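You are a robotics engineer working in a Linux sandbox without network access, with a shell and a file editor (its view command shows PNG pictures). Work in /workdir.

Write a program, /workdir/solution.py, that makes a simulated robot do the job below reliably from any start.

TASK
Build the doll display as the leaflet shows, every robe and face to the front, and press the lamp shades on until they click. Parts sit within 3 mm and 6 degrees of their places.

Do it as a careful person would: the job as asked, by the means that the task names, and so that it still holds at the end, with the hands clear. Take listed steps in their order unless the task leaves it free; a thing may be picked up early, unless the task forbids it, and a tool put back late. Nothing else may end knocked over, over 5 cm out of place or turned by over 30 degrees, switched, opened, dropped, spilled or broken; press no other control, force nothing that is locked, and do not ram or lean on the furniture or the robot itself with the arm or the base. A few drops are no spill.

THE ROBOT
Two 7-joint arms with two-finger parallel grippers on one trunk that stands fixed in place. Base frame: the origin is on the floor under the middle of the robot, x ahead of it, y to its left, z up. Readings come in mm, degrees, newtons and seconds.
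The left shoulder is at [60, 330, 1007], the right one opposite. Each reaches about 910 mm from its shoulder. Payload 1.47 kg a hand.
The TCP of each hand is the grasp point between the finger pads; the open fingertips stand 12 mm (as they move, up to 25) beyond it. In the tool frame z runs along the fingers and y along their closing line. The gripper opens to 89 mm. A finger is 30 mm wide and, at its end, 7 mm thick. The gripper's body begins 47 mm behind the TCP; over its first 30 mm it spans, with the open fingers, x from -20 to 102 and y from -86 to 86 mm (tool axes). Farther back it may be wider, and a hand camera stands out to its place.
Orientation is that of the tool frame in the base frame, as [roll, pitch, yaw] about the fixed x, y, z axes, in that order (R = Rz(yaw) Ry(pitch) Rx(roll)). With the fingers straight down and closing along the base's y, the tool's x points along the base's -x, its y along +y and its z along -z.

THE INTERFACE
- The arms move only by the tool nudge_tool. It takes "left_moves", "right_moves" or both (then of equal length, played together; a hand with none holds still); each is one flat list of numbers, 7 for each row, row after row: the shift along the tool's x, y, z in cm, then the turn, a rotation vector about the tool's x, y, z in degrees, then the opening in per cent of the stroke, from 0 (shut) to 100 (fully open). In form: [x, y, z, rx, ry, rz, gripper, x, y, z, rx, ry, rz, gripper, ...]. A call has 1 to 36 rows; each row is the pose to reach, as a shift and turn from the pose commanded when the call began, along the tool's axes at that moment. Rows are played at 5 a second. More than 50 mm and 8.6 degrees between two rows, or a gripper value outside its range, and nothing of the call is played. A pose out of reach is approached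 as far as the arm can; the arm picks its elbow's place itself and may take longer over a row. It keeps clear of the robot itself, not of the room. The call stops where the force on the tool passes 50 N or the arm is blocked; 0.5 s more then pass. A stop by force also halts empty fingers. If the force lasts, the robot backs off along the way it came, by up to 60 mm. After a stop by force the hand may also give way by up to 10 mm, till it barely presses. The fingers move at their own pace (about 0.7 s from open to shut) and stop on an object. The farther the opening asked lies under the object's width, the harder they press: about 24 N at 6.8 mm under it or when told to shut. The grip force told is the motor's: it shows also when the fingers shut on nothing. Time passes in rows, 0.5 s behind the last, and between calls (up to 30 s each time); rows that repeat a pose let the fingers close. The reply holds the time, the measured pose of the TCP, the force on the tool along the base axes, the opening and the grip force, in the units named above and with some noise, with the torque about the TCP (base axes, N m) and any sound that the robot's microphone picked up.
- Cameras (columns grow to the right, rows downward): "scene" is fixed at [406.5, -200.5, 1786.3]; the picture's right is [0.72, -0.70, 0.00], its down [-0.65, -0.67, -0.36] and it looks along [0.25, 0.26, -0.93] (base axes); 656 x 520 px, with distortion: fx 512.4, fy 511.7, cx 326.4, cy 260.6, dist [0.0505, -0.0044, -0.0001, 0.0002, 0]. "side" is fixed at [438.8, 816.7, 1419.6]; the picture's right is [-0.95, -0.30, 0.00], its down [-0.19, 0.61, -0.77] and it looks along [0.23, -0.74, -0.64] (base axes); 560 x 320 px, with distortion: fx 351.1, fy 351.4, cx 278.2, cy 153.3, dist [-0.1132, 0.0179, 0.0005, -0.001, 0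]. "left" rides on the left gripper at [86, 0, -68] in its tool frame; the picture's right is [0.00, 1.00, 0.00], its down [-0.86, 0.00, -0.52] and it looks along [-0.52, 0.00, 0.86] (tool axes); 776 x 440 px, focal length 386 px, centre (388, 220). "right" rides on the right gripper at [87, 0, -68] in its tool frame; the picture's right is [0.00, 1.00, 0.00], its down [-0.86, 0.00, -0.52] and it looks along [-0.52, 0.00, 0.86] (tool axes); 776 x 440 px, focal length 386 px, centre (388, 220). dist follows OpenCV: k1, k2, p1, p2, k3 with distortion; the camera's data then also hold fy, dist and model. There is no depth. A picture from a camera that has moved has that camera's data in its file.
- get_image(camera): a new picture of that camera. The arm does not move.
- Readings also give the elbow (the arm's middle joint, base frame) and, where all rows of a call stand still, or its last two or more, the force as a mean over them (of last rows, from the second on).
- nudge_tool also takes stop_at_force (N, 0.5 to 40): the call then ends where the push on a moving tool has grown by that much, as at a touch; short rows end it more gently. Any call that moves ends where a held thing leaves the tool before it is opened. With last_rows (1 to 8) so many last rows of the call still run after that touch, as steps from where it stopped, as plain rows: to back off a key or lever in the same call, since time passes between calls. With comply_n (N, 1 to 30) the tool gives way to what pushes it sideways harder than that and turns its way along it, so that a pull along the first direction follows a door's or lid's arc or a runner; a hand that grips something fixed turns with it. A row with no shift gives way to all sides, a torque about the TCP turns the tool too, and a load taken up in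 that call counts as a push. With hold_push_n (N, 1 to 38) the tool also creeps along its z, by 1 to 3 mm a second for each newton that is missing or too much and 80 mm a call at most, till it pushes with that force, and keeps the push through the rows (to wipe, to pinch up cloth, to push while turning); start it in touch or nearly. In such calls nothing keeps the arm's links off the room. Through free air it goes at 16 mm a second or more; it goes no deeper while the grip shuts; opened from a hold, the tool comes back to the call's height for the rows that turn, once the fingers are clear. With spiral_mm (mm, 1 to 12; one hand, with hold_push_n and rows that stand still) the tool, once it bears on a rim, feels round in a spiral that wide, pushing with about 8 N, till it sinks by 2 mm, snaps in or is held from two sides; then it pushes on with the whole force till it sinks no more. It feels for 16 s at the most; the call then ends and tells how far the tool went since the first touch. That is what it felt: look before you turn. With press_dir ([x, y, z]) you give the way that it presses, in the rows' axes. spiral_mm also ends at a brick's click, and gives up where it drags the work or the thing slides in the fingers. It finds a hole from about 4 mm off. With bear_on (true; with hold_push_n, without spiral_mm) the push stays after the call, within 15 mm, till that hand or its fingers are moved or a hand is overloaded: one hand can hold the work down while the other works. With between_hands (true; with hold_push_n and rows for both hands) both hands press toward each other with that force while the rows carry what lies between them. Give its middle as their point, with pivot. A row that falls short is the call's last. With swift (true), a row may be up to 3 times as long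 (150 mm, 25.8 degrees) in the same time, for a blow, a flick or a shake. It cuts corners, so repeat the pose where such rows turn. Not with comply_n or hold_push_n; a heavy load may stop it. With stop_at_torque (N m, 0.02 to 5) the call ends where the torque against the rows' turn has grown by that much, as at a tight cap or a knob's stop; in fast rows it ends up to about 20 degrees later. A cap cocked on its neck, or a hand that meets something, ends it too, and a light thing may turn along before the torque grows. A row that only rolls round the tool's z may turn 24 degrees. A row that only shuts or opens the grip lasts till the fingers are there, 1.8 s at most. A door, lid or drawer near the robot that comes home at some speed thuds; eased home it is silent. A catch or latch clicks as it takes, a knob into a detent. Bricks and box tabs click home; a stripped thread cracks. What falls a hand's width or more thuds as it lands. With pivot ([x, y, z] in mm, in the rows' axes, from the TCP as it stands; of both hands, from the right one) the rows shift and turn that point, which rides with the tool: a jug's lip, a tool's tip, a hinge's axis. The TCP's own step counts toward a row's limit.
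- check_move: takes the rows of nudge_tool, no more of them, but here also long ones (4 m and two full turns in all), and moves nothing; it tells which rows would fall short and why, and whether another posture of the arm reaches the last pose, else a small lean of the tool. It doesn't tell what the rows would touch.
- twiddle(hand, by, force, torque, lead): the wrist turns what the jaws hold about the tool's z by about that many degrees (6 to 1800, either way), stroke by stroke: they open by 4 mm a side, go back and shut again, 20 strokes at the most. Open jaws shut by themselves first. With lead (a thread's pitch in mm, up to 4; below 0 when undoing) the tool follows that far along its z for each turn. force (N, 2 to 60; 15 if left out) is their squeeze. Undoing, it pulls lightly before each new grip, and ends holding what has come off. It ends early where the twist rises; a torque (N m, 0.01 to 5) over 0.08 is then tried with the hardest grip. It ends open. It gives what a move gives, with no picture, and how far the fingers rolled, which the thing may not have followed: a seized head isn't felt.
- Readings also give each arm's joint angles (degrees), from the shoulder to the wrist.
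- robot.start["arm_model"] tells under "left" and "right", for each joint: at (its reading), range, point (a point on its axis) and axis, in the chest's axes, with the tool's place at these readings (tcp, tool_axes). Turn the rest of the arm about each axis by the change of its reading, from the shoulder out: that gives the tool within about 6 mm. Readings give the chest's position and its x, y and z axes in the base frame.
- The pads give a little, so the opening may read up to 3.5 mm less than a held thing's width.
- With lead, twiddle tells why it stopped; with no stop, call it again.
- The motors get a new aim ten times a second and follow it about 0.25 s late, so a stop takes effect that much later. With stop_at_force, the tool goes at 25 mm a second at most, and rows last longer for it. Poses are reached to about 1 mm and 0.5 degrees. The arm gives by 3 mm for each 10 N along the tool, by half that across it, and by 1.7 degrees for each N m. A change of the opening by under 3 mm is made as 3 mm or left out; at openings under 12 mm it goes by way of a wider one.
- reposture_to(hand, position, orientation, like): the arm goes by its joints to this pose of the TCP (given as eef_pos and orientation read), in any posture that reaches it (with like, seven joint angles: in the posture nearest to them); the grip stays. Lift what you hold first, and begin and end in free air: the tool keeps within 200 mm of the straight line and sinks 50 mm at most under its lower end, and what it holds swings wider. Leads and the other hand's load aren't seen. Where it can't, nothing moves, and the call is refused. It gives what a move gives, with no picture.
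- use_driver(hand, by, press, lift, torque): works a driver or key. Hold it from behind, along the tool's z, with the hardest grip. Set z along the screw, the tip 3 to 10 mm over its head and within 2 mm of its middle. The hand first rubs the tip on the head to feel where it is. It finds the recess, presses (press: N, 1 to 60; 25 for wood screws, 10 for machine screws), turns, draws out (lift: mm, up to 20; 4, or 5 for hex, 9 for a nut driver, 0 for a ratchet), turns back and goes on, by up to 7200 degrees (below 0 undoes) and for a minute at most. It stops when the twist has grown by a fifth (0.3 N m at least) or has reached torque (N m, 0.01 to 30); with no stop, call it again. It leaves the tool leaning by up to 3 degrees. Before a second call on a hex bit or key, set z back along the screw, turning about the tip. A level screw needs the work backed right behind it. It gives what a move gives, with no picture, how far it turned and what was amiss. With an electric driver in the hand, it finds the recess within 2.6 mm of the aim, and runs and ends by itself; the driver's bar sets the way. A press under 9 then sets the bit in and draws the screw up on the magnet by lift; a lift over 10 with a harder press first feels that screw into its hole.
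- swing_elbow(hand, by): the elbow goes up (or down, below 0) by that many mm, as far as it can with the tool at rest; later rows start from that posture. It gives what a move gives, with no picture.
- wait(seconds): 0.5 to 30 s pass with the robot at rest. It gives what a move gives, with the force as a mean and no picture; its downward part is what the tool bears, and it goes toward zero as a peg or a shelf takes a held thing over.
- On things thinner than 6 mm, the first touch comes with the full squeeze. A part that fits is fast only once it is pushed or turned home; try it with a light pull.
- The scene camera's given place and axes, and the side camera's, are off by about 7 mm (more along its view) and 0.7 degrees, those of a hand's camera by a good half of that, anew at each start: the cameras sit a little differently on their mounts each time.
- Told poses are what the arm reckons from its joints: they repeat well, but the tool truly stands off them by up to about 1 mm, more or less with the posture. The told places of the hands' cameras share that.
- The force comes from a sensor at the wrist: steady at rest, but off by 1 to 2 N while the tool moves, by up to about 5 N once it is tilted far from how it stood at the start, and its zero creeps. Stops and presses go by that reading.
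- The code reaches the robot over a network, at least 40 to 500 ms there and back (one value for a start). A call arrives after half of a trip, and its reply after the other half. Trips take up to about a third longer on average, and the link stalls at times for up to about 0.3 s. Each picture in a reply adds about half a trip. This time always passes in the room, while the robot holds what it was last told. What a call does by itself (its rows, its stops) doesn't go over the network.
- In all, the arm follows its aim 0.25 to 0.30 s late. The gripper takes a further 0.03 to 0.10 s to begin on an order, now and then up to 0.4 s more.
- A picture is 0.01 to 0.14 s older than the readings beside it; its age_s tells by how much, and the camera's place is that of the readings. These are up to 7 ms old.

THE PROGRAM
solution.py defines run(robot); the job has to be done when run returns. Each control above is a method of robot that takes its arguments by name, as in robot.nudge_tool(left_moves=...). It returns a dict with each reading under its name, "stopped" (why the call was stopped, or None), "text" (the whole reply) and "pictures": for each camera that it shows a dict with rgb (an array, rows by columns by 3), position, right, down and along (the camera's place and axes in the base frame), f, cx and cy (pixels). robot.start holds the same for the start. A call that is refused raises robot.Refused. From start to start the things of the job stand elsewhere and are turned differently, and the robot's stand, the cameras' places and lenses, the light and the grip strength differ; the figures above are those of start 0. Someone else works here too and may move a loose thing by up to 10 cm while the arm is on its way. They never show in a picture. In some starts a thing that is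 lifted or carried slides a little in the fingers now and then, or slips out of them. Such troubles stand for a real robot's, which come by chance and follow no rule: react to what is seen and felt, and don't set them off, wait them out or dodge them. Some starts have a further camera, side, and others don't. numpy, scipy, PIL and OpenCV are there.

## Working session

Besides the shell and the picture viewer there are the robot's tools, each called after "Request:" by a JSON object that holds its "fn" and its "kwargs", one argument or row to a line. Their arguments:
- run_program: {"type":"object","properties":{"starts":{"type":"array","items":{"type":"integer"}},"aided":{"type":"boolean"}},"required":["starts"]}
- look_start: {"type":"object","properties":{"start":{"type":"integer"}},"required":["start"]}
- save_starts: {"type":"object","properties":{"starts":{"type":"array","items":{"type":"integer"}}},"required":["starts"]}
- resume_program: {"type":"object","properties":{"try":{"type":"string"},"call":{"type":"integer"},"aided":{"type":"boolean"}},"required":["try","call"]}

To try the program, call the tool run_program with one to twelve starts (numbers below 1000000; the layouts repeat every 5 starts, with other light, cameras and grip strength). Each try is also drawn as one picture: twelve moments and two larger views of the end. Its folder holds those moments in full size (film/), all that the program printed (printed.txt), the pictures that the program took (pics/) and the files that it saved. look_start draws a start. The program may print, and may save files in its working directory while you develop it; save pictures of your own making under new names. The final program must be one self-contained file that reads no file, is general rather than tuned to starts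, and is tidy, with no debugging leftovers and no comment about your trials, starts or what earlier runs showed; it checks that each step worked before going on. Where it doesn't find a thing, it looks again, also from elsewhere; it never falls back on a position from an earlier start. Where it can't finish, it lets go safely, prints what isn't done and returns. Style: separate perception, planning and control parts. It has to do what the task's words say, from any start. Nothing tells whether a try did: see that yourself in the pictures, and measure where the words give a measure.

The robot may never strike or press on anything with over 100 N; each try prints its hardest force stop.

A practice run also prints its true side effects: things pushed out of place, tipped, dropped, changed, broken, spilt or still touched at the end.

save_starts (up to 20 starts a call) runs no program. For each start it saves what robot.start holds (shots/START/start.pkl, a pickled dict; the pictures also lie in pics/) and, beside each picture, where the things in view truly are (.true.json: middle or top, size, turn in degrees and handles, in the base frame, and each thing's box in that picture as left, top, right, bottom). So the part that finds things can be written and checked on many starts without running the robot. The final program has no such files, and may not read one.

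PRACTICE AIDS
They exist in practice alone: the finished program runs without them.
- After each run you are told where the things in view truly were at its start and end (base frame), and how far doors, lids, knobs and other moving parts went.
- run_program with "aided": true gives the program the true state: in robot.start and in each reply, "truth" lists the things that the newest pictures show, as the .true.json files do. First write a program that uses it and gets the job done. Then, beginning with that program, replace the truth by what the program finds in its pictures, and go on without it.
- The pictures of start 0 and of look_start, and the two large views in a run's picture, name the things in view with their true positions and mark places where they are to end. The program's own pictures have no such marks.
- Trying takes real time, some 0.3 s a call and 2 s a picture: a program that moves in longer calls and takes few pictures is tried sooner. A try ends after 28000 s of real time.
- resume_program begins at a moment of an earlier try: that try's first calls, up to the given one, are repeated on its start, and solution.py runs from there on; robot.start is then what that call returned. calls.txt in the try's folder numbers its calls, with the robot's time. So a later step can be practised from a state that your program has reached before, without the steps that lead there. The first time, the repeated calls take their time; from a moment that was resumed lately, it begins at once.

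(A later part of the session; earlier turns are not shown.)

```bash
cd /workdir; cat src/2_kit.py | head -230; cat dev/f1.py; cat dev/fall.py; cat dev/dbg.py
```

```text
# ------------------------------------------------------------------------------------------------ the kit

TABLE = 740.
SPINS = 40      # steps in which a turn about a thing's axis is planned
UPRIGHT = 1.3   # the greatest lean that counts as none


def peg(radius, z, at, tone=unit([0, 1, 0.3])):
    return lathe([(radius, z), (radius, z + 8), (radius - 0.9, z + 11)], 'wood', tone, at, 16)


def dais_shape():
    size = (-80, 80), (-150, 150), (1, 19.6)
    solids = [box(*size, 'black', None), box((-76, -12), (-95, 95), (19, 20.1), 'red', None)]
    solids += [peg(3.85, 19.7, (-46, y)) for y in (-60, 0, 60)] + [peg(4.9, 20, (26, y), LIGHT) for y in (-75, 75)]
    marks = lacquered(*size, DARK) + [frame((-76, -12), (-95, 95), 20.1, RED)]
    marks += [frame((64.9, 71.1), (y - 43.2, y + 43.2), 19.6, DARK) for y in (-90, 0, 90)]
    marks += [frame((-59.45, -32.55), (y - 13.45, y + 13.45), 19.6, ANY) for y in (-122, 122)]
    return Shape(solids, marks)


def step_shape():
    size = (-27.8, 27.8), (-134.8, 134.8), (0.5, 39.8)
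    return Shape([box(*size, 'red', None)] + [peg(3.7, 39.8, (0, y)) for y in (-42, 42)],
                 lacquered(*size, RED) + [Mark(ring(4.5, 39.8, (0, y), 16), UP, DARK) for y in (-110, 110)])


def body_shape(paint, radius, height, top, collar):
    """A dome with a hole on top; collar gives the latitude and the spread of each of the robe's V-shaped edges."""
    waist, rise = height / 4, 0.75 * height
    profile = [(0.92 * radius, 0), (0.97 * radius, 0.04 * height), (0.992 * radius, 0.12 * height)]
    profile += arc(radius, waist, 1.025 * rise, 0, int(np.degrees(np.arccos(4.2 / radius))))
    marks = [motif(radius, waist, rise, [(0, low), (wide, 70), (wide - 4.5, 77)], side * unit([0, 1, 1]))
             for (low, wide), side in zip(collar, (1, -1, 1))]

    def white(points):
        longitude = np.degrees(np.abs(np.arctan2(points[:, 1], -points[:, 0])))
        latitude = np.degrees(np.arcsin(np.clip((points[:, 2] - waist) / rise, -1, 1)))
        low, wide = collar[0]
        return (longitude < wide * np.minimum(1, (latitude - low) / (70 - low))) | ((longitude < 22) & (np.abs(latitude + 5) < 13))

    return Shape([lathe(profile, paint)], marks + [Mark(ring(4.15, top, count=20), UP, DARK)], white)


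def head_shape(headgear, marks):
    hairline = [(0, -70), (45, -58), (70, -32), (75.6, -10), (72.1, 6), (62, 24), (40, 40.8), (20, 47), (0, 49.5)]

    def white(points):
        radius = np.hypot(points[:, 0], points[:, 1])
        longitude, latitude = np.degrees([np.arctan2(points[:, 1], -points[:, 0]), np.arctan2(points[:, 2] - 27, radius)])
        return (np.hypot(longitude / 74, (latitude + 11) / 59.5) < 1) & (radius > 4.5)

    return Shape([lathe(arc(12.6, 27, 12.6), 'black'), lathe([(2.6, 0), (4, 3), (4, 16)], 'wood', count=16), *headgear],
                 [motif(12.6, 27, 12.6, hairline, LIGHT), *marks], white)


def bare_head_shape():
    return head_shape([lathe(arc(4.7, 42, 4.7), 'black', DARK, count=16)], [Mark(ring(4.25, 44.5, count=20), UP, LIGHT)])


def hatted_head_shape():
    return head_shape([lathe([(8, 38), (4.06, 47)], 'black', DARK, count=20), box((5.4, 7), (-3.15, 3.15), (41, 62.4), 'black', DARK)],
                      [Mark(ring(4.06, 47, count=24), UP, LIGHT), frame((5.4, 7), (-3.15, 3.15), 62.4, LIGHT)])


def crowned_head_shape():
    star = ring(1, 49.9, count=24)
    star[:, :2] *= np.resize([11.75, 10.25, 8.8, 10.25], 25)[:, None]
    return head_shape([lathe([(5, 39), (11.4, 49.9)], 'gold', None, count=6)], [Mark(star, UP, unit([1, 0.8, 0]))])


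def stem_shape():
    return Shape([lathe([(2.8, 0), (4.2, 3), (4.2, 13)], 'black', count=16),
                  lathe([(11.85, 13), (11.85, 15.9), (5.5, 19)], 'black', DARK),
                  lathe([(5.5, 19), (5.5, 55)], 'black', count=24),
                  lathe([(5.5, 55), (9.87, 61.4), (9.87, 62.9)], 'black'),
                  lathe([(3.1, 62.9), (3.1, 69), (2.1, 72.8)], 'gold', None, count=16)], [Mark(ring(2.1, 72.8, count=16), UP, LIGHT)])


def shade_shape():
    profile = [(9.6, 0), (14, 4), (15.8, 8), (17.1, 12), (17.4, 16.5), (17.45, 21), (16.3, 25), (13.6, 29.5), (12.6, 33)]
    return Shape([lathe(profile, 'white'), lathe([(11.45, 33), (11.45, 35.2)], 'black')])


def leaf_shape():
    panel = [(-39.2, 3.2), (39.2, 3.2), (39.2, 150.6), (-39.2, 150.6), (-39.2, 3.2)]
    marks = [Mark([(2.94 * side, y, z) for y, z in panel[::side]], [side, 0, 0], unit([1, 0.6, -0.6]), 0.03) for side in (-1, 1)]
    return Shape([box((-2.6, 2.6), (-42.5, 42.5), (0, 154.5), 'gold')], marks + [frame((-2.4, 2.4), (-42.1, 42.1), 155, ANY)])


def tree_shape(paint, tone):
    """A pot and a crown, on which the blossoms or fruits lie in a golden spiral."""
    turns = rotation('ZY', 107 - 137.5 * np.arange(20), np.degrees(np.arccos(0.91 - 0.0435 * np.arange(20))))
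    marks = [Mark(turn[:, 2] * [19.9, 19.9, 22.1] + 46 * UP + ring(2.2, 0, count=10) @ turn.T, turn[:, 2], unit(tone))
             for turn in turns]
    return Shape([box((-13, 13), (-13, 13), (0, 21.3), 'wood'), lathe([(2.5, 21.3), (2.5, 34)], 'black', count=12),
                  lathe([(2.5, 31), (16.7, 38.2)] + arc(18.45, 46.2, 22.45, 0), paint)], marks, roughness=0.8)


def block_shape(x, y, height):
    return Shape([box((-x, x), (-y, y), (0, height), 'wood')], [frame((-x, x), (-y, y), height, LIGHT)])


@dataclass(frozen=True, eq=False)
class Kind:
    """What is known of a sort of thing."""
    shape: Shape
    symmetry: int = 1          # so many turns about its axis serve alike
    width: float = 0           # between the pads
    girth: float = 0           # what the open fingers have to pass
    bites: tuple = ()          # best first: height, offset toward the hand, pad's corner (1: the camera's), distance from its edges
    flanks: tuple = ()         # the same for when it has fallen over
    sides: tuple = (1, 0, 0)   # every nth of the hand's spins suits its sides, from which on, and what any other costs
    tilt: float = 45           # the hand's lean that shows it best
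    entry: float = 0           # how far it slides into or onto its seat
    weight: float = 0.4        # newtons, at the most
    keyed: bool = False        # whether its seat takes it only when turned right
    play: float = 0            # how far it may tip forward or back where it stands
    holes: tuple = ()          # of a holder: where things stand in it


def body_kind(paint, large):
    if large:
        shape, bites = body_shape(paint, 25.9, 47, 46.35, [(35.9, 49.5), (47.6, 31.5), (53, 22.6)]), ((11.75, 0, -1, 6.7),)
        return Kind(shape, 1, 50.5, 52, bites, bites, entry=11)
    shape, bites = body_shape(paint, 21.9, 40, 39, [(29.8, 57), (43.1, 36.5), (49.8, 26.2)]), ((10, 0, -1, 5.5),)
    return Kind(shape, 1, 43, 44, bites, bites, entry=11)


def head_kind(shape):
    return Kind(shape, 1, 24.5, 26, ((27, 0, -1, 6),), ((27, 0, -1, 6), (27, 0, -1, 4), (27, 0, 0, 4)), (5, 0, 4), entry=15)


def tree_kind(paint, tone):
    return Kind(tree_shape(paint, tone), 4, 37.2, 42, ((46, 0, -1, 12),), ((46, 0, -1, 8), (46, 0, 0, 7)), tilt=40, entry=6, keyed=True)


BARE_HEAD = head_kind(bare_head_shape())
STEP = Kind(step_shape(), 2, 56, 58, ((24, 0, -1, 12), (24, 22, -1, 12)), ((24, 0, 0, 8),), (20, 10, np.inf),
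            entry=11, weight=3, keyed=True)
STEM = Kind(stem_shape(), SPINS, 12, 24, ((40, 0, 1, 5),), ((36, 0, 0, 5), (36, 0, 0, 3.5)), tilt=28, entry=13)
SHADE = Kind(shade_shape(), SPINS, 34.4, 35, ((18.5, 0, -1, 10),), ((18.5, 0, -1, 7), (18.5, 0, 0, 6)), entry=9.5)
LEAF = Kind(leaf_shape(), 2, 85.5, 86, ((143, 0, -1, 7), (147, 0, -1, 5), (149, 0, -1, 4)),
            ((143, 0, 1, 1), (135, 0, 0, 1.2), (105, 0, 1, 1), (70, 0, 0, 1.2), (20, 0, 0, 1.2)), (20, 0, np.inf), 30, 14, keyed=True, play=4)

# The things that parts stand on or in; they stay where they are. A holder's holes come in the order in which it is packed.
FIXTURES = {
    'dais': Kind(dais_shape()),
    'rack': Kind(block_shape(52.5, 68.6, 22), holes=tuple(
        Pose((0, y, 6), rotation('xyz', 0, lean, 90)) for y, lean in ((-38.6, -3), (51.1, 3), (6.1, 3)))),
    'head block': Kind(block_shape(45, 75, 24), holes=tuple(
        Pose((x, y, 8.4)) for x, y in ((-26, -28), (-26, 28), (26, 56), (26, 0), (26, -56)))),
    'stem block': Kind(block_shape(25, 55, 22), holes=(Pose((0, -28, 9)), Pose((0, 28, 9)))),
}

# The leaflet's steps in their order: the part, its kind, its holder, what it goes on, and where.
LEAFLET = [
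    ('step', STEP, None, 'dais', (26, 0, 20)),
    ('blue body', body_kind('blue', True), None, 'step', (0, 42, 40)),
    ('purple body', body_kind('purple', True), None, 'step', (0, -42, 40)),
    ('hatted head', head_kind(hatted_head_shape()), 'head block', 'blue body', (0, 0, 31)),
    ('crowned head', head_kind(crowned_head_shape()), 'head block', 'purple body', (0, 0, 31)),
    ('right stem', STEM, 'stem block', 'step', (0, -110, 27)),
    ('left stem', STEM, 'stem block', 'step', (0, 110, 27)),
    ('left shade', SHADE, None, 'left stem', (0, 0, 63)),
    ('right shade', SHADE, None, 'right stem', (0, 0, 63)),
    ('right leaf', LEAF, 'rack', 'dais', (68, -90, 6)),
    ('left leaf', LEAF, 'rack', 'dais', (68, 90, 6)),
    ('middle leaf', LEAF, 'rack', 'dais', (68, 0, 6)),
    ('pink body', body_kind('pink', False), None, 'dais', (-46, 60, 20)),
    ('yellow body', body_kind('yellow', False), None, 'dais', (-46, 0, 20)),
    ('green body', body_kind('green', False), None, 'dais', (-46, -60, 20)),
    ('left bare head', BARE_HEAD, 'head block', 'pink body', (0, 0, 24)),
    ('middle bare head', BARE_HEAD, 'head block', 'yellow body', (0, 0, 24)),
    ('right bare head', BARE_HEAD, 'head block', 'green body', (0, 0, 24)),
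    ('green tree', tree_kind('green', (1, 0, -0.3)), None, 'dais', (-46, 122, 14)),
    ('pink tree', tree_kind('pink', (0, 1, 0.7)), None, 'dais', (-46, -122, 14)),
]


# ------------------------------------------------------------------------------------------------ the hand

def fingertip(width):
    """How far beyond the TCP the fingers end at an opening."""
    return np.sqrt(55 ** 2 - (width / 2 - 8.93) ** 2) - 29.76


def slab(half, y, root, end, round_off):
    """A layer of a finger, with rounded corners at its end."""
    corner = [(half - round_off * (1 - np.cos(a)), end - round_off * (1 - np.sin(a))) for a in np.radians([0, 30, 60, 90])]
    return Solid([(side * x, face, z) for x, z in corner + [(half, root)] for side in (-1, 1) for face in y], 'black', DARK)


@lru_cache(200)
def fingers_shape(width):
    """Both fingers in the tool frame: pad, plate, bar and knuckle."""
    tip, solids = fingertip(width), []
    for side in (-1, 1):
        def layer(inner, outer):
            return side * (width / 2 + inner), side * (width / 2 + outer)
        solids += [slab(14.7, layer(0, 1.8), tip - 40, tip - 0.9, 2.8), slab(15.85, layer(1.8, 6.9), tip - 38, tip, 3.2),
                   slab(7.7, layer(6.9, 13.9), tip - 40, tip - 8.5, 4), box((-19, 19), layer(2, 24), (tip - 56, tip - 35), 'black', None)]
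    return Shape(solids)


@lru_cache(200)
def hand_cloud(width, whole=True):
    """Points all over the whole hand, or only its fingers, in the tool frame."""
    def tapered(*levels):
        return Solid([(i * x, j * y, z) for x, y, z in levels for i in (-1, 1) for j in (-1, 1)])
    fingers = fingers_shape(width).solids
    bulk = [tapered((20, width / 2 + 25, fingertip(width) - 45), (22, width / 2 + 44, -62), (22, width / 2 + 44, -76)),
            tapered((23, 54, -45), (40, 46, -150)), box((-56, -30), (-18, 18), (-119, -79)),
            box((20, 109), (-17, 17), (-100, -63)), lathe([(44, -150), (44, -280)], count=12)] if whole else []
    return np.concatenate([solid.points for solid in fingers + bulk] + [solid.surface(6)[0] for solid in fingers]
                          + [solid.surface(14)[0] for solid in bulk]).astype(np.float32)


def leaning(heading, tilt):
    """The hand's rotation with its fingers tilted from straight down toward a heading, the camera on the upper side."""
    return rotation('ZY', heading, -np.asarray(tilt)) @ np.diag([1., -1, -1])
__name__='x'; exec(open('/workdir/dev/fall.py').read())
C=cases(sys.argv[1]); K=[int(k) for k in sys.argv[2].split(',')] if ',' in sys.argv[2] else range(int(sys.argv[2]),len(C),2); ims=[]
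for k in K:
    case=C[k]; sc,arms,pl,t,views,truth=load_case(case); M=[]; _m=sc.merit; t0=time.time()
    def merit(thing,*a): r=_m(thing,*a); M.append(r); return r
    sc.merit=merit; ok=sc.find(t,views); c=t.pose(t.shape.centre)
    print(k,case[0][-2:],case[1],'%.0fs'%(time.time()-t0),'T',truth and (np.array(truth['centre']).astype(int),truth['tilt']),'F' if ok else 'x',c.astype(int),int(t.pose.tilt),'|',' '.join('%.2f@%d,%d/%d'%(m,*p(t.shape.centre)[:2],p.tilt) for m,p in sorted(M,key=lambda e:-e[0])[:3]),flush=True)
    pickle.dump((t.pose.p,t.pose.R,ok),open('/tmp/case%d.pkl'%k,'wb'))
# cases of fallen things: (run, name, state call, tour views)
exec(open('/workdir/dev/lib3.py').read())
_s=open('/workdir/dev/show.py').read(); exec(_s[_s.index('def rundir'):_s.index("if __name__")])
import re
def cases(pat):
    out=[]
    for d in sorted(glob.glob('/workdir/runs/%s'%pat)):
        L=open(d+'/log.txt').read().split('\n'); cur=None
        for i,l in enumerate(L):
            m=re.search(r'===== (.*) \d+$',l); cur=m.group(1) if m else cur
            if re.search(r'PRINT.*(: dropped|left the tool|stopped on its way)',l):
                c=int(re.search(r'c(\d+)\]',l).group(1)); vs=[]
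                for k in L[i+1:]:
                    m=re.search(r'\] +look (\d+)',k)
                    if m: vs.append(int(m.group(1)))
                    elif '=====' in k: break
                if len(vs)>=6: out.append((os.path.basename(d),cur,c,vs))
    return out
def load_case(case):
    run,name,c,vs=case; sc,arms,pl,st=state(run,c); t=sc.things[name]; t.origin=(t.base,t.local)
    views=[vload(run,n) for n in vs]; before=pickle.load(open(f'{rundir(run)}/v{vs[0]-1:03d}.pkl','rb'))
    if t.held:
        tool=[l for l in open(rundir(run)+'/log.txt') if 'DROP '+name in l]
        p=np.array(re.search(r'at \[(.*)\]',tool[0]).group(1).split(),float) if tool else t.home.p+30*UP
        t.put(Pose(p),None)
    key={'hatted':'hatted','crowned':'crowned'}.get(name.split()[0],name.split()[0] if 'body' in name else name.split()[-1]); key='bare' if 'bare' in name else key
    truth=None
    for v in views:
        T=v.d['truth']; T=T.get('things') if isinstance(T,dict) else T
        for x in T or []:
            if key in x['name'] and name.split()[-1] in x['name'] and all(np.linalg.norm(o.pose(o.shape.centre)-x['centre'])>8 for o in sc.things.values() if o is not t and o.known): truth=x
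    return sc,arms,pl,t,views,truth
if __name__=='__main__':
    C=cases(sys.argv[1]); ims=[]
    for k,case in enumerate(C):
        sc,arms,pl,t,views,truth=load_case(case)
        print(k,case[0][-2:],case[1],truth and (truth['centre'],truth['tilt']))
        if truth and 'head' in case[1]:
            c=np.array(truth['centre']); vs=sorted([v for v in views if v.shows(c,30)],key=lambda v:np.linalg.norm(v.camera.p-c))[:3]
            for v in vs:
                u,w=v.project(c).astype(int); im=np.pad(v.rgb,((50,50),(50,50),(0,0)))[w:w+100,u:u+100].astype(np.uint8)
                im=cv2.resize(im,(200,200),interpolation=cv2.INTER_CUBIC); cv2.putText(im,str(k),(3,18),0,.6,(0,255,255),2); ims.append(im)
    ims+=[0*ims[0]]*(-len(ims)%6); cv2.imwrite('/tmp/a.png',np.vstack([np.hstack(ims[i:i+6]) for i in range(0,len(ims),6)])[...,::-1])


# ======================= dev hooks =======================
import pickle, time, traceback, sys, os
np.set_printoptions(precision=1,suppress=True,linewidth=200)
_LOG=open('log.txt','w',buffering=1); _T0=time.time(); _ST=dict(n=0,t=0,calls=0,truth=None)
def log(*a): print('[%4d %4.0f c%d]'%(time.time()-_T0,_ST['t'],_ST['calls']),*a,file=_LOG)
_print=print
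def print(*a,**k):
    _print(*a,**k)
    if 'file' not in k: log('PRINT',*a)
def ht(R): return '(%d,%d)'%(round(np.degrees(np.arctan2(R[0,1],-R[1,1]))),round(np.degrees(np.arcsin(R[2,0]))))
def eul(R): return Rotation.from_matrix(R).as_euler('xyz',degrees=True)
class Spy:
    def __init__(s,r): s.r=r; s.start=r.start; s.Refused=r.Refused
    def __getattr__(s,n):
        def f(**k):
            _ST['calls']+=1
            try: r=getattr(s.r,n)(**k)
            except s.Refused as e: log('REFUSED',n,str(e)[:150]); raise
            _ST['t']=r.get('time',_ST['t'])
            if n=='get_image': _ST['truth']=r.get('truth')
            o={a:b for a,b in k.items() if not a.endswith('moves')}
            if n=='check_move' and 'every row is in reach' not in r['text']: log('   check:',r['text'][:300].replace('\n',' | '))
            if n=='reposture_to' and _ST['b'].scene.held_by(_ST['b'].arms[k['hand']=='right']): log('   SWING WITH LOAD')
            if n=='reposture_to' and VERBOSE: log('   repo',np.array(r[k['hand']+'_eef_pos']),np.array(k['like']).astype(int),np.array(r[k['hand']+'_joint angles']).astype(int))
            if n=='nudge_tool':
                h='left' if 'left_moves' in k else 'right'
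                extra=[l.replace('the force on the tool changed by as much as was asked','FORCE').replace('; the commanded pose is now the measured one','') for l in r['text'].split('\n') if not l.startswith(('left_','right_','time','chest','truth')) and 'joints allow' not in l]
                if 'press_dir' in o: o.pop('press_dir')
                if 'hold_push_n' in o or o.get('stop_at_force',0) not in (0,3,15) or r['stopped'] or VERBOSE: log('   nudge',h[0],len(k[h+'_moves'])//7,o,np.array(r[h+'_eef_pos']),'F',np.array(r[h+'_contact_force']),np.array(r[h+'_joint angles']).astype(int) if VERBOSE else '','w%.1f'%r[h+'_width'],' | '.join(extra)[:330])
                elif any('heard' in l for l in extra): log('   sound',extra)
            return r
        return f
VERBOSE=False
def _wrap(cls,name,after):
    old=getattr(cls,name)
    def new(*a,**k):
        r=old(*a,**k); after(r,*a,**k); return r
    setattr(cls,name,new)
def _looked(v,arm):
    _ST['n']+=1; v.n=_ST['n']; v.picture['n']=v.n
    sc=_ST['b'].scene
    st={n:(t.pose.p,t.pose.R,getattr(t.base,'name',getattr(t.base,'hand',None))) for n,t in sc.things.items() if t.known}
    pickle.dump(dict(pic=v.picture,tool=(v.tool.p,v.tool.R),mount=(arm.mount.p,arm.mount.R),w=v.width,hand=arm.hand,state=st,truth=_ST['truth']),open('v%03d.pkl'%v.n,'wb'))
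    log('  look',v.n,arm.hand[0],arm.pose.p,ht(arm.pose.R),'w%.1f'%arm.width,'ag%d'%arm.chain.agility(arm.joints))
_wrap(Arm,'look',_looked)
def _true(thing,pose):
    T=_ST['truth']
    if isinstance(T,dict): T=T.get('things')
    if not T: return ''
    key={'hatted':'hatted','crowned':'crowned'}.get(thing.name.split()[0],thing.name.split()[-1])
    c=pose(thing.shape.centre); L=[t for t in T if key in t['name']]
    if not L: return ''
    t=min(L,key=lambda t:np.linalg.norm(np.array(t['centre'])-c))
    if np.linalg.norm(np.array(t['centre'])-c)>25: return ''
    return 'TRUE d%s foot %g yaw %g tilt %g'%(np.array(t['centre'][:2])-c[:2],t['foot_top_z'][0],wrap(t['yaw']+90),t['tilt'])
_acc=Scene.accept
def _accept(s,thing,fit,*a):
    before=thing.pose; r=_acc(s,thing,fit,*a); d=before.inverse()@fit.pose
    ns=[v.picture.get('n') for _,v in fit.sights]
    log('  fit',thing.name,'held' if thing.held else '',ns,'OK' if r else 'FAIL','%.2f/%d'%(fit.score,fit.count),'d',fit.pose.p-before.p,eul(d.R),'at',fit.pose.p,eul(fit.pose.R),_true(thing,fit.pose))
    pickle.dump((thing.name,ns,fit.pose.p,fit.pose.R,fit.score),_FITS); _FITS.flush()
    return r
_FITS=open('fits.pkl','wb')
Scene.accept=_accept
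_wrap(Scene,'find',lambda r,s,t,v:log('  find',t.name,r,*((t.pose.p,eul(t.pose.R)) if r else ())))
_wrap(Planner,'transfer',lambda r,s,t,*a:(t.held and r and r.base is t.support and not r.sink>1) or log('  plan',t.name,*((r.arm.hand,ht((t.pose@r.grip).R),ht((r.target@r.grip).R),getattr(r.base,'name',None),r.target.p,round(r.target.yaw,1),'grip',r.grip.p,eul(r.grip.R)) if r else ['NONE'])))
_wrap(Builder,'pick',lambda r,s,t,tr:log('  lifted',t.base.force))
_wrap(Builder,'withdraw',lambda r,s,a,t,*x,**k:log('  PLACED',t.name,'seated',t.seated,'turn %.1f'%t.turn))
_wrap(Arm,'set_fingers',lambda r,a,o:log('   fingers',o,'w%.1f'%a.width,a.pose.p,'F',a.force))
_wrap(Builder,'calibrate',lambda r,s,a:(pickle.dump((a.mount.p,a.mount.R),open('mount_%s.pkl'%a.hand,'wb')),log('  mount',a.mount.p,eul(a.mount.R))))
_ins=Builder.insert
def _insert(s,arm,thing,goal,sink):
    log('  insert',thing.name,'goal',goal.p)
    try: return _ins(s,arm,thing,goal,sink)
    finally: log('  inserted, tool-goal',arm.pose.p-goal.p,'F',arm.force)
Builder.insert=_insert
_fp=Builder.advance
def _advance(s,thing):
    log('=====',thing.name,s.attempts[thing]); _save(s); return _fp(s,thing)
Builder.advance=_advance
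_np=Builder.next_part
def _next(s):
    if not ONLY: return _np(s)
    return next((t for t in s.scene.parts if any(o in t.name for o in ONLY) and not t.done and not (t.entered and s.attempts[t]>=9)),None)
Builder.next_part=_next
_insp=Builder.inspect
def _inspect(s):
    log('===== inspect'); _save(s); return _insp(s)
Builder.inspect=_inspect
ONLY=[]; RESUME=None; LIMIT=2
class Enough(Exception): pass
_rec=Builder.recover
def _recover(s,*a,**k):
    _ST['rec']=_ST.get('rec',0)+1
    if _ST['rec']>LIMIT: raise Enough()
    _save(s); return _rec(s,*a,**k)
Builder.recover=_recover
def _save(b):
    S=dict(things={n:(getattr(t.base,'name',getattr(t.base,'hand',None)),t.local and (t.local.p,t.local.R),{k:v for k,v in vars(t).items() if isinstance(v,(bool,int,np.bool_))}) for n,t in b.scene.things.items()},
           origins={n:(getattr(t.origin[0],'name',None),t.origin[1].p,t.origin[1].R) for n,t in b.scene.things.items() if t.origin},
           arms=[((a.mount.p,a.mount.R),a.opening) for a in b.arms],start=_ST['start'])
    pickle.dump(S,open('state_c%d.pkl'%_ST['calls'],'wb'))
def _load(spy):
    import glob
    global RESUME
    if isinstance(RESUME,list): RESUME=min(RESUME,key=lambda r:abs(float(open('/workdir/runs/%s/calls.txt'%r[0]).read().split('\n')[r[1]-1].split()[1])-spy.start['time']))
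    S=pickle.load(open(glob.glob('/workdir/runs/%s*/state_c%d.pkl'%RESUME)[0],'rb')); now=spy.start; spy.start=_ST['start']=S['start']
    b=Builder(spy); _ST['calls']=RESUME[1]; now=spy.r.wait(seconds=.5); _ST['calls']+=1
    for a,(m,o) in zip(b.arms,S['arms']):
        a.note(now); a.mount=Pose(*m); a.opening=o; pickle.dump(m,open('mount_%s.pkl'%a.hand,'wb'))
    for n,(base,loc,v) in S['things'].items():
        t=b.scene.things[n]; t.base={**b.scene.things,'left':b.arms[0],'right':b.arms[1]}.get(base); t.local=loc and Pose(*loc); vars(t).update(v)
    for n,(base,p,R) in S.get('origins',{}).items(): b.scene.things[n].origin=b.scene.things.get(base),Pose(p,R)
    b.begin=lambda:None
    return b
MAIN=lambda b:b.build()
# practice drops: the fingers are opened on the way
DROP=0; DROPS='.'; _DR=dict(rng=None,done=set(),skip=set())
_gl=Builder.glide
def _glide(s,arm,goal):
    import re
    t=s.scene.held_by(arm)
    if DROP and t and t.name not in _DR['done'] and np.linalg.norm(goal.p[:2]-arm.pose.p[:2])>45:
        _DR['done'].add(t.name); rng=_DR['rng']=_DR['rng'] or np.random.default_rng(int(1e3*abs(np.sum(_ST['start']['left_eef_pos'])+np.sum(_ST['start']['pictures']['left']['position'])))+SEED)
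        route=next(filter(arm.can_follow,s.planner.routes(arm,goal)),None)
        if route and rng.uniform()<DROP and re.search(DROPS,t.name):
            k=1+int(rng.uniform()*(len(route)-1)); rows=arm.rows(route[:k+2])[arm.hand+'_moves']
            if k+2>35: rows=arm.rows(route[:k+2][1::2])[arm.hand+'_moves']
            for j in (1,2,3):
                if len(rows)>=7*j+7: rows[-7*(j-1)-1]=min(100,100*(arm.width+14)/OPEN)
            rows[-1]=min(100,100*(arm.width+14)/OPEN)
            try: arm.note(arm.robot.nudge_tool(**{arm.hand+'_moves':rows}))
            except arm.robot.Refused: return _gl(s,arm,goal)
            log('  DROP',t.name,'at',t.pose.p); arm.move(rest=3); _ST['rec']=-LIMIT*0; raise Trouble('dropped')
    return _gl(s,arm,goal)
Builder.glide=_glide; SEED=0
_wrap(Planner,'shove',lambda r,s,t:log('  SHOVE',*((r[0].hand,r[2].p,r[3].p-r[2].p,ht(r[2].R)) if r else ['NONE'])))
def drops(b):
    b.begin()
    for t in b.scene.parts:
        if ONLY and not any(o in t.name for o in ONLY): continue
        if t.support is not b.scene.dais and not t.support.done: continue
        _ST['rec']=0; stuck=0
        try:
            while not t.done and b.attempts[t]<10 and stuck<2:
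                b.attempts[t]+=1
                try: b.advance(t)
                except Trouble as e:
                    print(t.name,':',e); stuck+=('no grip' in str(e))*2
                    if stuck<2: b.recover()
        except Enough: pass
        if not t.done: print('FAILED',t.name)
        elif b.attempts[t]>1: log('  RECOVERED',t.name,b.attempts[t])
    for a in b.arms: b.park(a)
def run(robot):
    _ST['start']=robot.start
    b=_ST['b']=_load(Spy(robot)) if RESUME else Builder(Spy(robot))
    try: MAIN(b)
    except Enough: print('ENOUGH')
    except Exception: print(traceback.format_exc()[-900:])
    log('END')
```

```bash
cd /workdir; cat dev/dg.py; cat dev/f.sh; cat dev/t4.py; cat dev/lib3.py; cat dev/show.py | head -60
```

```text
# digest of drops: dg.py run [name]
import sys,re,glob
for d in sorted(glob.glob('runs/%s*'%sys.argv[1])):
    cur=None; out=[]
    for i,l in enumerate(open(d+'/log.txt'),1):
        l=re.sub(r'\s+',' ',l).replace('[ ','[').replace(' ]',']'); c=re.search(r' (c\d+)\] (.*)',l)
        if not c: continue
        c,l=c.groups()
        m=re.match(r'===== (.*) (\d+)',l)
        if m:
            if m.group(1)!=cur:
                if len(out)>2 and any('PRINT' in o or o.startswith('!') for o in out) and (len(sys.argv)<3 or re.search(sys.argv[2],cur)): print(d[-2:],' '.join(out)[:int(sys.argv[3]) if len(sys.argv)>3 else 420])
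                cur=m.group(1); out=['L%d %s %s:'%(i,c,cur)]
            continue
        if not cur: continue
        l=re.sub(r'(-?\d+)\.\d*',r'\1',l)
        if l.startswith('DROP'): out.append('!DROP'+l[l.index('['):].strip())
        elif l.startswith('find '+cur): out.append('F'+(l[l.index('['):].strip() if 'True' in l else 'x'))
        elif l.startswith('find') and 'False' in l: out.append('(lost %s)'%l[5:-7])
        elif l.startswith('PRINT'): out.append('!'+l.split(': ')[-1].replace(cur,'')[:22].strip().replace(' ','_'))
        elif l.startswith('SHOVE'): out.append('SHOVE'+('x' if 'NONE' in l else ''))
        elif l.startswith('RECOVERED'): out.append('OK')
    if len(out)>2 and any(o.startswith('!') for o in out): print(d[-2:],' '.join(out)[:420])
#!/bin/bash
# f.sh run from to [exclude] : log lines by number
sed -n "$2,$3p" runs/$1/log.txt | grep -Ev "${4:-XXXX}" | sed -E 's/^\[ *[0-9]+ +[0-9]+ (c[0-9]+)\] */\1 /; s/  +/ /g; s/\[ /[/g; s/ \]/]/g; s/stopped in row/row/; s/ \((left|right) hand\)//; s/; the commanded pose now lies.*//; s/.stop_at_force.: /saf/' | cut -c1-${W:-160}
# survey on saved tours; compare with truth
__name__='x'; exec(open('/workdir/dev/show.py').read())
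def truth_of(V):
    L=[]
    for v in V:
        T=v.d['truth']; T=T.get('things') if isinstance(T,dict) else T
        L+=T or []
    return L
for run in sys.argv[1:]:
    V=[vload(run,n) for n in range(1,13)]; sc=Scene(); t0=time.time(); T=truth_of(V); M={}
    _m=sc.merit
    def merit(thing,*a): r=_m(thing,*a); M.setdefault(thing.name,[]).append(r[0]); return r
    sc.merit=merit; out=[]
    for t in sc.things.values():
        ok=sc.find(t,V)
        if not ok: out.append(t.name+' MISSING'); continue
        key={'hatted':'hatted','crowned':'crowned'}.get(t.name.split()[0],t.name.split()[-1]); c=t.pose(t.shape.centre)
        L=[x for x in T if key in x['name'] and np.linalg.norm(np.array(x['centre'])-c)<25]
        if L:
            d=np.linalg.norm(np.array(L[0]['centre'][:2])-c[:2]); y=0 if t.kind.symmetry==SPINS else wrap(L[0]['yaw']+90-t.pose.yaw,360/t.kind.symmetry)
            if d>(5 if t.kind is LEAF else 2) or (abs(y)>6 and 'head' not in t.name) or not t.seated: out.append('%s d%.1f yaw%.0f %s'%(t.name,d,y,t.seated))
    low=sorted((max(v),k) for k,v in M.items())[:3]; second=max((sorted(v)[-2],k) for k,v in M.items() if len(v)>1 and not sc.things[k].holder and k not in('left shade','dais'))
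    print(run,'%.0fs'%(time.time()-t0),out,' low:',['%s %.2f'%(k,v) for v,k in low],'2nd %.2f %s'%second,flush=True)
exec(open('/workdir/dev/lib2.py').read())
class A:
    def __init__(s,st,h):
        s.hand=h; s.side=1 if h=='left' else -1; s.chain=Chain(st,h); s.width=OPEN
        s.pose=Pose(st[h+'_eef_pos'],rotation('xyz',*st[h+'_orientation'])); s.joints=np.radians(st[h+'_joint angles'])
def ht(R): return round(np.degrees(np.arctan2(R[0,1],-R[1,1]))),round(np.degrees(np.arcsin(R[2,0])))
def state(run,c):
    import glob
    S=pickle.load(open(glob.glob('/workdir/runs/%s*/state_c%d.pkl'%(run,c))[0],'rb')); sc=Scene(); arms=[A(S['start'],h) for h in('left','right')]
    for n,(base,loc,v) in S['things'].items():
        t=sc.things[n]; t.base={**sc.things,'left':arms[0],'right':arms[1]}.get(base); t.local=loc and Pose(*loc); vars(t).update(v)
    return sc,arms,Planner(sc,arms),S['start']
# show.py run n[,n..] [scale] [cols]: views with the fits made on them ; n:name crops to that thing
exec(open('/workdir/dev/lib2.py').read())
def rundir(r): return sorted(glob.glob(f'/workdir/runs/{r}*'))[0]
@lru_cache(None)
def _mount(run,h): return Pose(*pickle.load(open(f"{rundir(run)}/mount_{h}.pkl",'rb')))
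def vload(run,n):
    d=pickle.load(open(f'{rundir(run)}/v{n:03d}.pkl','rb')); v=View(d['pic'],Pose(*d['tool']),_mount(run,d['hand']),d['w']); v.d=d; return v
def fits(run):
    f=open(rundir(run)+'/fits.pkl','rb'); L=[]
    while True:
        try: L.append(pickle.load(f))
        except EOFError: return L
def scene_of(v):
    sc=Scene()
    for t in sc.things.values(): t.local=None; t.base=None
    for n,(p,R,b) in v.d['state'].items(): sc.things[n].put(Pose(p,R),None)
    return sc
if __name__=='__main__':
    run=sys.argv[1]; F=fits(run); ims=[]; scale=float(sys.argv[3]) if len(sys.argv)>3 else 1; size=None
    for a in sys.argv[2].split(','):
        n,_,name=a.partition(':'); n=int(n); v=vload(run,n); sc=scene_of(v); it={}
        for nm,ns,p,R,s in F:
            if n in ns and name in nm and (nm not in it or ns[-1]==n): it[nm]=(Outline(sc.things[nm].shape,Pose(p,R),v,sc.bodies(sc.things[nm])),Pose(p,R))
        im=draw(v,list(it.values()),4 if name else scale,15 if name else None); size=size or (name and 500)
        cv2.putText(im,a,(5,25),0,.8,(0,255,255),2); ims.append(im)
    mont(ims,int(sys.argv[4]) if len(sys.argv)>4 else 2,size=size or None)
```

```bash
cd /workdir; export OMP_NUM_THREADS=1; (python3 dev/t4.py 036_start43 036_start44 036_start45 036_start46 036_start47 > /tmp/t4a.txt 2>&1 &) ; python3 dev/t4.py 036_start48 036_start49 036_start50 036_start51 036_start52; sleep 5; cat /tmp/t4a.txt; python3 dev/dg.py '037_start5[34678]' . 300
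```

```text
036_start48 53s []  low: ['hatted head 0.82', 'pink tree 0.84', 'head block 0.85'] 2nd 0.95 stem block
036_start49 53s []  low: ['hatted head 0.81', 'rack 0.82', 'head block 0.84'] 2nd 0.96 stem block
036_start50 52s []  low: ['middle leaf 0.77', 'right leaf 0.79', 'rack 0.79'] 2nd 0.95 step
036_start51 53s []  low: ['hatted head 0.80', 'head block 0.82', 'left bare head 0.85'] 2nd 0.97 stem block
036_start52 55s []  low: ['green tree 0.79', 'rack 0.83', 'hatted head 0.88'] 2nd 0.99 stem block
036_start43 51s []  low: ['head block 0.85', 'hatted head 0.86', 'rack 0.87'] 2nd 0.98 stem block
036_start44 52s []  low: ['hatted head 0.83', 'head block 0.85', 'left bare head 0.88'] 2nd 0.98 stem block
036_start45 51s []  low: ['head block 0.85', 'hatted head 0.88', 'rack 0.88'] 2nd 0.97 stem block
036_start46 53s []  low: ['pink tree 0.80', 'rack 0.80', 'left leaf 0.80'] 2nd 0.96 stem block
036_start47 54s []  low: ['green tree 0.82', 'rack 0.84', 'head block 0.85'] 2nd 0.99 stem block
53 L65 c77 blue body: !DROP[723 69 823] !dropped F[760 69 825] [-179 9 -175] !the__isn't_where_it_wa F[575 -3 767] [-94 -42 167] !the__isn't_where_it_wa Fx !the__isn't_where_it_wa Fx !the__isn't_where_it_wa !PRINT_FAILED
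53 L322 c406 purple body: !DROP[708 16 821] !dropped F[688 -27 783] [179 2 1] !no_grip_suits_it !PRINT_FAILED
53 L400 c504 right stem: !the__isn't_where_it_wa (lost blue body) F[547 340 749] [0 0 -174] OK
53 L486 c607 left stem: !DROP[644 220 795] !dropped (lost purple body) F[585 251 752] [106 -82 68] OK
53 L586 c732 right shade: !DROP[751 -216 811] !dropped (lost purple body) F[797 -269 740] [0 0 8] !the__isn't_where_it_wa (lost purple body) F[796 -268 740] [0 0 6] !the__isn't_where_it_wa (lost purple body) F[796 -267 740] [0 0 7] !the__isn't_where_it_wa (lost purple body) F[797 -268 740] [0 0 7] !the
53 L867 c1083 middle bare head: !DROP[659 3 813] !dropped (lost blue body) Fx !the__isn't_where_it_wa Fx !the__isn't_where_it_wa (lost purple body) Fx !the__isn't_where_it_wa (lost blue body) (lost purple body) Fx !the__isn't_where_it_wa !PRINT_FAILED
53 L1037 c1344 right bare head: !it_can't_be_made_out (lost purple body) (lost middle bare head) !it_can't_be_made_out (lost purple body) (lost middle bare head) !it_can't_be_made_out (lost blue body) (lost purple body) (lost middle bare head) !it_can't_be_made_out (lost purple body) (lost middle bare 
53 L1250 c1657 pink tree: !it_didn't_go_in (lost stem block) (lost purple body) (lost right leaf) (lost left leaf) (lost middle leaf) (lost middle bare head) OK
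54 L113 c133 hatted head: !DROP[707 -113 813] !dropped Fx !the__isn't_where_it_wa Fx !the__isn't_where_it_wa Fx !the__isn't_where_it_wa Fx !the__isn't_where_it_wa !PRINT_FAILED
54 L302 c389 crowned head: !DROP[635 -67 839] !dropped Fx !the__isn't_where_it_wa Fx !the__isn't_where_it_wa F[909 -274 761] [97 -14 -8] SHOVE Fx SHOVE !PRINT_FAILED
54 L532 c698 left shade: !DROP[716 154 866] !dropped (lost crowned head) F[720 48 779] [127 75 -77] !it_didn't_go_in (lost rack) (lost stem block) (lost right leaf) (lost left leaf) (lost middle leaf) (lost green tree) (lost pink tree) !it_didn't_go_in (lost stem block) (lost right leaf) (lost left lea
54 L1110 c1346 yellow body: !the__isn't_where_it_wa F[603 126 746] [72 -47 -114] SHOVEx !no_grip_suits_it !PRINT_FAILED
54 L1235 c1495 green body: !DROP[643 -169 775] !dropped (lost yellow body) F[638 -213 740] [0 0 13] OK
54 L1306 c1586 left bare head: !DROP[670 -12 809] !dropped Fx !the__isn't_where_it_wa Fx !the__isn't_where_it_wa Fx !the__isn't_where_it_wa Fx !the__isn't_where_it_wa !PRINT_FAILED
54 L1522 c1890 pink tree: !it_didn't_go_in (lost rack) (lost stem block) (lost right leaf) (lost left leaf) (lost middle leaf) (lost left bare head) !it_didn't_go_in (lost left bare head) !it_didn't_go_in (lost left bare head) !PRINT_FAILED
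56 L110 c130 blue body: !DROP[781 -58 812] !dropped F[824 -161 774] [130 21 -35] OK
56 L240 c286 hatted head: !DROP[708 47 842] !dropped Fx !the__isn't_where_it_wa Fx !the__isn't_where_it_wa Fx !the__isn't_where_it_wa Fx !the__isn't_where_it_wa !PRINT_FAILED
56 L429 c535 crowned head: !DROP[729 -21 852] !dropped (lost hatted head) F[909 -208 783] [165 -14 -6] SHOVEx !no_grip_suits_it !PRINT_FAILED
56 L506 c633 left stem: !DROP[691 172 811] !dropped (lost hatted head) F[629 208 752] [-93 22 -92] SHOVEx !no_grip_suits_it !PRINT_FAILED
56 L643 c791 green body: !it_didn't_go_in (lost hatted head) (lost crowned head) (lost left shade) (lost middle bare head) (lost right bare head) OK
56 L856 c1019 left bare head: !DROP[664 -122 784] !dropped (lost hatted head) (lost crowned head) Fx !the__isn't_where_it_wa (lost hatted head) Fx !the__isn't_where_it_wa (lost hatted head) F[746 -100 766] [-144 51 108] SHOVEx !no_grip_suits_it !PRINT_FAILED
56 L983 c1207 middle bare head: !DROP[654 -59 794] !dropped (lost hatted head) (lost crowned head) F[606 -54 742] [-67 21 -167] OK
56 L1133 c1379 green tree: !the__isn't_where_it_wa (lost hatted head) (lost crowned head) F[789 390 740] [0 0 -26] OK
56 L1232 c1506 pink tree: !DROP[616 26 770] !dropped (lost hatted head) (lost crowned head) F[597 74 752] [83 -0 -7] !the__isn't_where_it_wa (lost hatted head) (lost crowned head) F[895 -237 815] [-165 -32 -2] SHOVE (lost hatted head) (lost crowned head) F[891 -269 816] [-168 27 169] !it_can't_be_made_out (lost hatted head) (lost crowned head) F[901 -257 807] [140 -31 110] SHOVE !PRINT_FAILED
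57 L89 c106 purple body: !the_held_thing_left_th F[687 7 786] [-179 6 72] !no_grip_suits_it !PRINT_FAILED
57 L197 c236 left stem: !DROP[657 230 798] !dropped F[622 275 745] [-65 5 -71] SHOVEx !no_grip_suits_it !PRINT_FAILED
57 L325 c386 green body: !DROP[667 -28 801] !dropped F[556 -101 767] [165 61 48] !it_isn't_in_the_finger F[535 -118 764] [178 72 -161] !it_can't_be_made_out F[543 -240 763] [161 74 160] !PRINT_FAILED
58 L136 c154 crowned head: !DROP[701 -141 791] !dropped F[698 -183 748] [0 0 15] OK
58 L257 c309 left shade: !DROP[663 -118 809] !dropped F[943 -346 839] [140 -45 -141] !the_fingers_met_someth Fx !the_fingers_met_someth Fx !the__isn't_where_it_wa F[945 -344 838] [140 -45 -142] !the__isn't_where_it_wa !PRINT_FAILED
58 L432 c570 right shade: !DROP[768 -280 807] !dropped Fx !the__isn't_where_it_wa Fx !the__isn't_where_it_wa Fx !the__isn't_where_it_wa Fx !the__isn't_where_it_wa !PRINT_FAILED
58 L606 c824 pink body: SHOVEx !no_grip_suits_it !PRINT_FAILED
58 L611 c824 yellow body: !DROP[622 18 772] !dropped (lost right shade) F[600 -27 740] [0 0 -13] OK
58 L729 c975 right bare head: !no_grip_suits_it !PRINT_FAILED
58 L733 c975 green tree: !DROP[651 348 762] !dropped F[664 406 751] [82 -1 2] OK
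58 L846 c1119 pink tree: !DROP[621 15 771] !dropped (lost right shade) F[619 75 749] [0 50 31] OK
```

```bash
cd /workdir; W=200 dev/f.sh 037_start54 560 600 'find |check:' | head -50; echo; W=200 dev/f.sh 037_start54 1522 1560 'find |check:'| head -30
```

```text
c766 look 164 r [696.4 -43. 1000.4] (85,35) w88.7 ag70
c771 look 165 r [577.9 -89.3 984.2] (15,55) w88.7 ag30
c771 fit dais [158, 159, 157, 155] OK 0.94/677 d [-0.6 0.4 -0.3] [0. -0. -0.1] at [732.4 64. 739.7] [0. -0. 5.] TRUE d[-0.4 -1.] foot 740 yaw 5 tilt 0
c771 fit rack [155, 154, 156, 159] OK 0.81/510 d [-0.4 -0.1 -0.2] [0. -0. -0.] at [724. 315. 739.8] [0. -0. 1.5] 
c771 fit head block [165, 164, 161, 163] OK 0.86/703 d [0.5 0.2 -0.2] [-0. 0. -0.1] at [720.5 -191.5 739.8] [-0. 0. 0.5] 
c771 fit stem block [156, 155, 154, 159] OK 0.98/704 d [-0.6 0.5 -0.2] [0. -0. -0.] at [603.6 333.7 739.8] [0. -0. 172.2] 
c771 fit right shade [161, 160, 162, 165] OK 0.96/239 d [0.2 0.4 -0.] [-0. 0. 0.] at [714. -372.6 740.] [-0. 0. 59.5] 
c771 fit right leaf [155, 159, 154, 156] OK 0.89/569 d [0.5 0.2 -0.1] [0. -0. 0.1] at [725.5 276.6 745.9] [-0. -3.1 91.6] TRUE d[0.4 -1.4] foot 746 yaw 91 tilt 3
c771 fit left leaf [155, 154, 156, 159] OK 0.86/490 d [-0.2 0.2 -0.] [0. -0.2 -0.1] at [723. 366.4 746.] [-0. 2.8 91.5] TRUE d[0.1 -1.3] foot 746 yaw 91 tilt 3
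c771 fit middle leaf [155, 154, 156, 159] OK 0.83/446 d [-0. 0.2 0.] [0. 0.1 -0.1] at [724.2 321.6 746.] [-0. 2.8 91.4] TRUE d[-0.1 -1.4] foot 746 yaw 91 tilt 3
c771 fit pink body [161, 165, 163, 162] OK 0.96/337 d [0.1 0.2 0.1] [-0. 0. -0.1] at [818.1 -224.9 740.1] [-0. 0. 21.8] TRUE d[-1.1 -0.1] foot 740 yaw 22 tilt 0
c771 fit yellow body [165, 164, 163, 162] OK 0.96/348 d [0.3 0.2 0.1] [-0. 0. -0.] at [606.9 -137.2 740.1] [-0. 0. -11.8] TRUE d[-0.9 0.2] foot 740 yaw -12 tilt 0
c771 fit green body [161, 162, 160, 165] OK 0.94/305 d [0.3 0.3 0.1] [-0. 0. -0.] at [634.9 -333.9 740.1] [-0. 0. 14.5] TRUE d[-0.9 -0.1] foot 740 yaw 16 tilt 0
c771 fit left bare head [164, 165, 163, 161] OK 0.86/168 d [0. 0.1 -0.] [-0. 0. 0.1] at [746. -135.2 748.4] [-0. 0. 19.2] TRUE d[-0. 0.2] foot 748 yaw 21 tilt 0
c771 fit middle bare head [165, 161, 163, 162] OK 0.87/154 d [-0.2 -0.1 -0.1] [0. -0. -0.] at [746.4 -191.3 748.3] [0. -0. 1.9] TRUE d[-0.4 -0.7] foot 748 yaw 2 tilt 0
c771 fit right bare head [161, 165, 160, 162] OK 0.93/147 d [-0. 0.1 -0.] [-0. -0. -0.1] at [746.8 -247.1 748.4] [-0. -0. -15.3] TRUE d[0.2 -0.9] foot 748 yaw -16 tilt 0
c771 fit green tree [155, 154, 156] OK 0.83/243 d [0. 0.3 0.] [-0. 0. -0.] at [732.6 487.3 740.] [-0. 0. -15.5] 
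c771 fit pink tree [156, 154, 157] OK 0.85/100 d [-0.1 0.3 0.] [-0. 0. 0.] at [562.3 468.3 740.] [-0. 0. 33.4] 
c771 ===== left shade 2
c771 plan left shade left (155,-19) (-4,80) left stem [748.7 175.8 850.] 5.0 grip [-14.8 2.3 29.3] [180. -80. -9.]
c771 plan left shade left (155,-19) (-4,80) left stem [748.7 175.8 850.] 5.0 grip [-14.8 2.3 29.3] [180. -80. -9.]
c776 look 166 l [692.4 62.4 864.1] (155,-19) w43.5 ag98
c776 fit left shade [166] OK 0.79/115 d [-1.3 -0.6 -5.8] [1.1 -28.5 -10.3] at [719.4 48.3 773.6] [6. 70.5 159.9] 
c776 plan left shade left (154,-26) (5,45) left stem [748.7 175.8 850.] 5.0 grip [-6.1 0. 35.9] [180. -45. 0.]
c782 look 167 l [691.3 62.6 832.2] (154,-26) w43.5 ag92
c782 fit left shade [167] OK 0.79/128 d [-0. 0.3 -0.6] [-0.2 -0. -0.1] at [719.4 48.6 773.] [5.4 70.5 159.5] 
c785 look 168 l [690.8 62.5 790.4] (154,-26) w43.5 ag85
c785 fit left shade [168] OK 0.77/151 d [0.6 -0.5 -0.9] [0.1 0.3 0.1] at [720. 48.1 772.1] [5.8 70.8 159.9] 
c787 fingers 0 w34.9 [691.5 62.2 789.8] F [0.2 0. -0.7]
c788 lifted [-0.1 0. -0.8]
c789 look 169 l [691.3 61.8 807.1] (155,-26) w34.9 ag88
c789 fit left shade held [169] OK 0.71/134 d [0.4 1.2 0.8] [-4.3 -0.5 0.5] at [720.2 48.9 790.2] [2.7 70.3 161.2] 
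c792 look 170 l [704.1 178.3 901.1] (-4,45) w34.9 ag57
c792 fit left shade held [170] OK 0.77/148 d [3.4 -0.7 0.4] [-1.4 -11.2 0.1] at [712.9 178.3 865.8] [-1.6 -11.4 -3.9] 
c792 fit left stem [170] OK 1.00/51 d [0.3 0.2 0.] [0. 0. 0.] at [749. 176. 787.] [0. 0. 5.1] 
c796 look 171 l [747.5 174. 901.8] (4,33) w34.9 ag94
c796 fit left shade held [171] OK 0.76/144 d [0. 0. -0.1] [0. -0.1 0.] at [749.1 175.8 865.4] [0.1 -0.1 4.9] 
c796 fit left stem [170, 171] OK 1.00/51 d [0. 0. -0.] [0. 0. 0.] at [749. 176. 787.] [0. 0. 5.1] 

c1890 ===== pink tree 1
c1890 plan pink tree left (-12,20) (-40,20) dais [697.7 -61.9 754.] 5.1 grip [-0.8 0.8 57.7] [180. -20. -45.]
c1890 plan pink tree left (-12,20) (-40,20) dais [697.7 -61.9 754.] 5.1 grip [-0.8 0.8 57.7] [180. -20. -45.]
c1896 look 405 l [560.9 468.6 843.5] (-12,20) w51.2 ag69
c1896 fit pink tree [405] OK 0.91/220 d [0.1 -0.7 -0.] [0. -0. 0.1] at [562.2 468. 740.] [0. -0. 33.5] 
c1899 look 406 l [561.2 467.6 798.2] (-11,20) w51.2 ag62
c1899 fit pink tree [406] OK 0.88/305 d [-0.1 -0.2 0.] [0. -0. 0.] at [562.1 467.9 740.] [0. -0. 33.6] 
c1901 fingers 0 w37.2 [561.3 467.8 797.9] F [0. 0.7 -0.5]
c1902 lifted [0.2 0.6 -0.6]
c1903 look 407 l [561.3 468. 811.9] (-11,20) w37.2 ag63
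c1903 fit pink tree held [407] OK 0.88/291 d [-0. -0.2 0.2] [-0.1 0.1 0.1] at [562. 467.9 754.2] [-0.1 0.1 33.7] 
c1907 look 408 l [664.7 -36. 926.6] (-40,20) w37.2 ag87
c1907 fit pink tree held [408] OK 0.87/289 d [0.1 -0.1 0.5] [0. -0. -0.] at [665.4 -36.5 869.2] [-0.1 -0. 4.8] 
c1907 fit dais [408] OK 0.83/133 d [-0.4 0.1 -0.1] [-0. 0. -0.] at [732.4 63.7 739.9] [-0. 0. 5.] TRUE d[-0.4 -0.7] foot 740 yaw 5 tilt 0
c1911 look 409 l [696.2 -61.4 824.8] (-40,20) w37.2 ag78
c1911 fit pink tree held [409] OK 0.87/291 d [0.3 -0.4 0.2] [-0.3 -0.1 0.1] at [697.1 -62.4 767.2] [-0.6 -0.2 4.9] 
c1911 fit dais [408, 409] OK 0.80/229 d [0.3 -0.4 -0.9] [0. 0. -0.1] at [732.6 63.3 739.1] [0. 0. 4.9] TRUE d[-0.6 -0.3] foot 740 yaw 5 tilt 0
c1911 insert pink tree goal [696.8 -61.9 811.9]
c1913 nudge l 20 {saf6} [696.7 -65.7 821.2] F [0.4 -0.5 1.1] w37.2 row 9: FORCE
c1914 inserted, tool-goal [0.3 -3.5 16.9] F [0.1 0.6 -0.4]
c1917 look 410 l [666. -36.1 926.2] (-40,20) w37.2 ag87
c1917 fit pink tree held [410] OK 0.89/293 d [0.3 0. 0.5] [0.1 -0.3 -0.] at [667. -36.3 868.8] [0.2 -0.4 5.] 
c1917 fit dais [410] OK 0.81/126 d [-0.2 2.1 -0.8] [0. 0. 0.] at [732.4 65.5 739.2] [0. 0. 5.] TRUE d[-0.4 -2.5] foot 740 yaw 5 tilt 0
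c1921 look 411 l [696.8 -61.2 825.] (-40,19) w37.2 ag76
c1921 fit pink tree held [411] OK 0.90/300 d [0.1 -0.3 0.1] [-0.2 0.1 0.1] at [697.3 -61.7 767.3] [-0.1 0.1 5.1] 
c1921 fit dais [410, 411] OK 0.72/206 d [0.1 -1.7 -0.8] [0. 0. -0.] at [732.5 63.8 739.2] [0. 0. 5.] TRUE d[-0.5 -0.8] foot 740 yaw 5 tilt 0
c1921 insert pink tree goal [696.7 -61.4 811.9]
c1923 nudge l 20 {saf6} [696.5 -65.1 821.5] F [0.3 -0.4 1.4] w37.2 row 9: FORCE
c1924 inserted, tool-goal [0.4 -3.5 17.1] F [0.1 0.7 -0.4]
c1927 look 412 l [666.7 -35.6 926.5] (-40,20) w37.2 ag86
```

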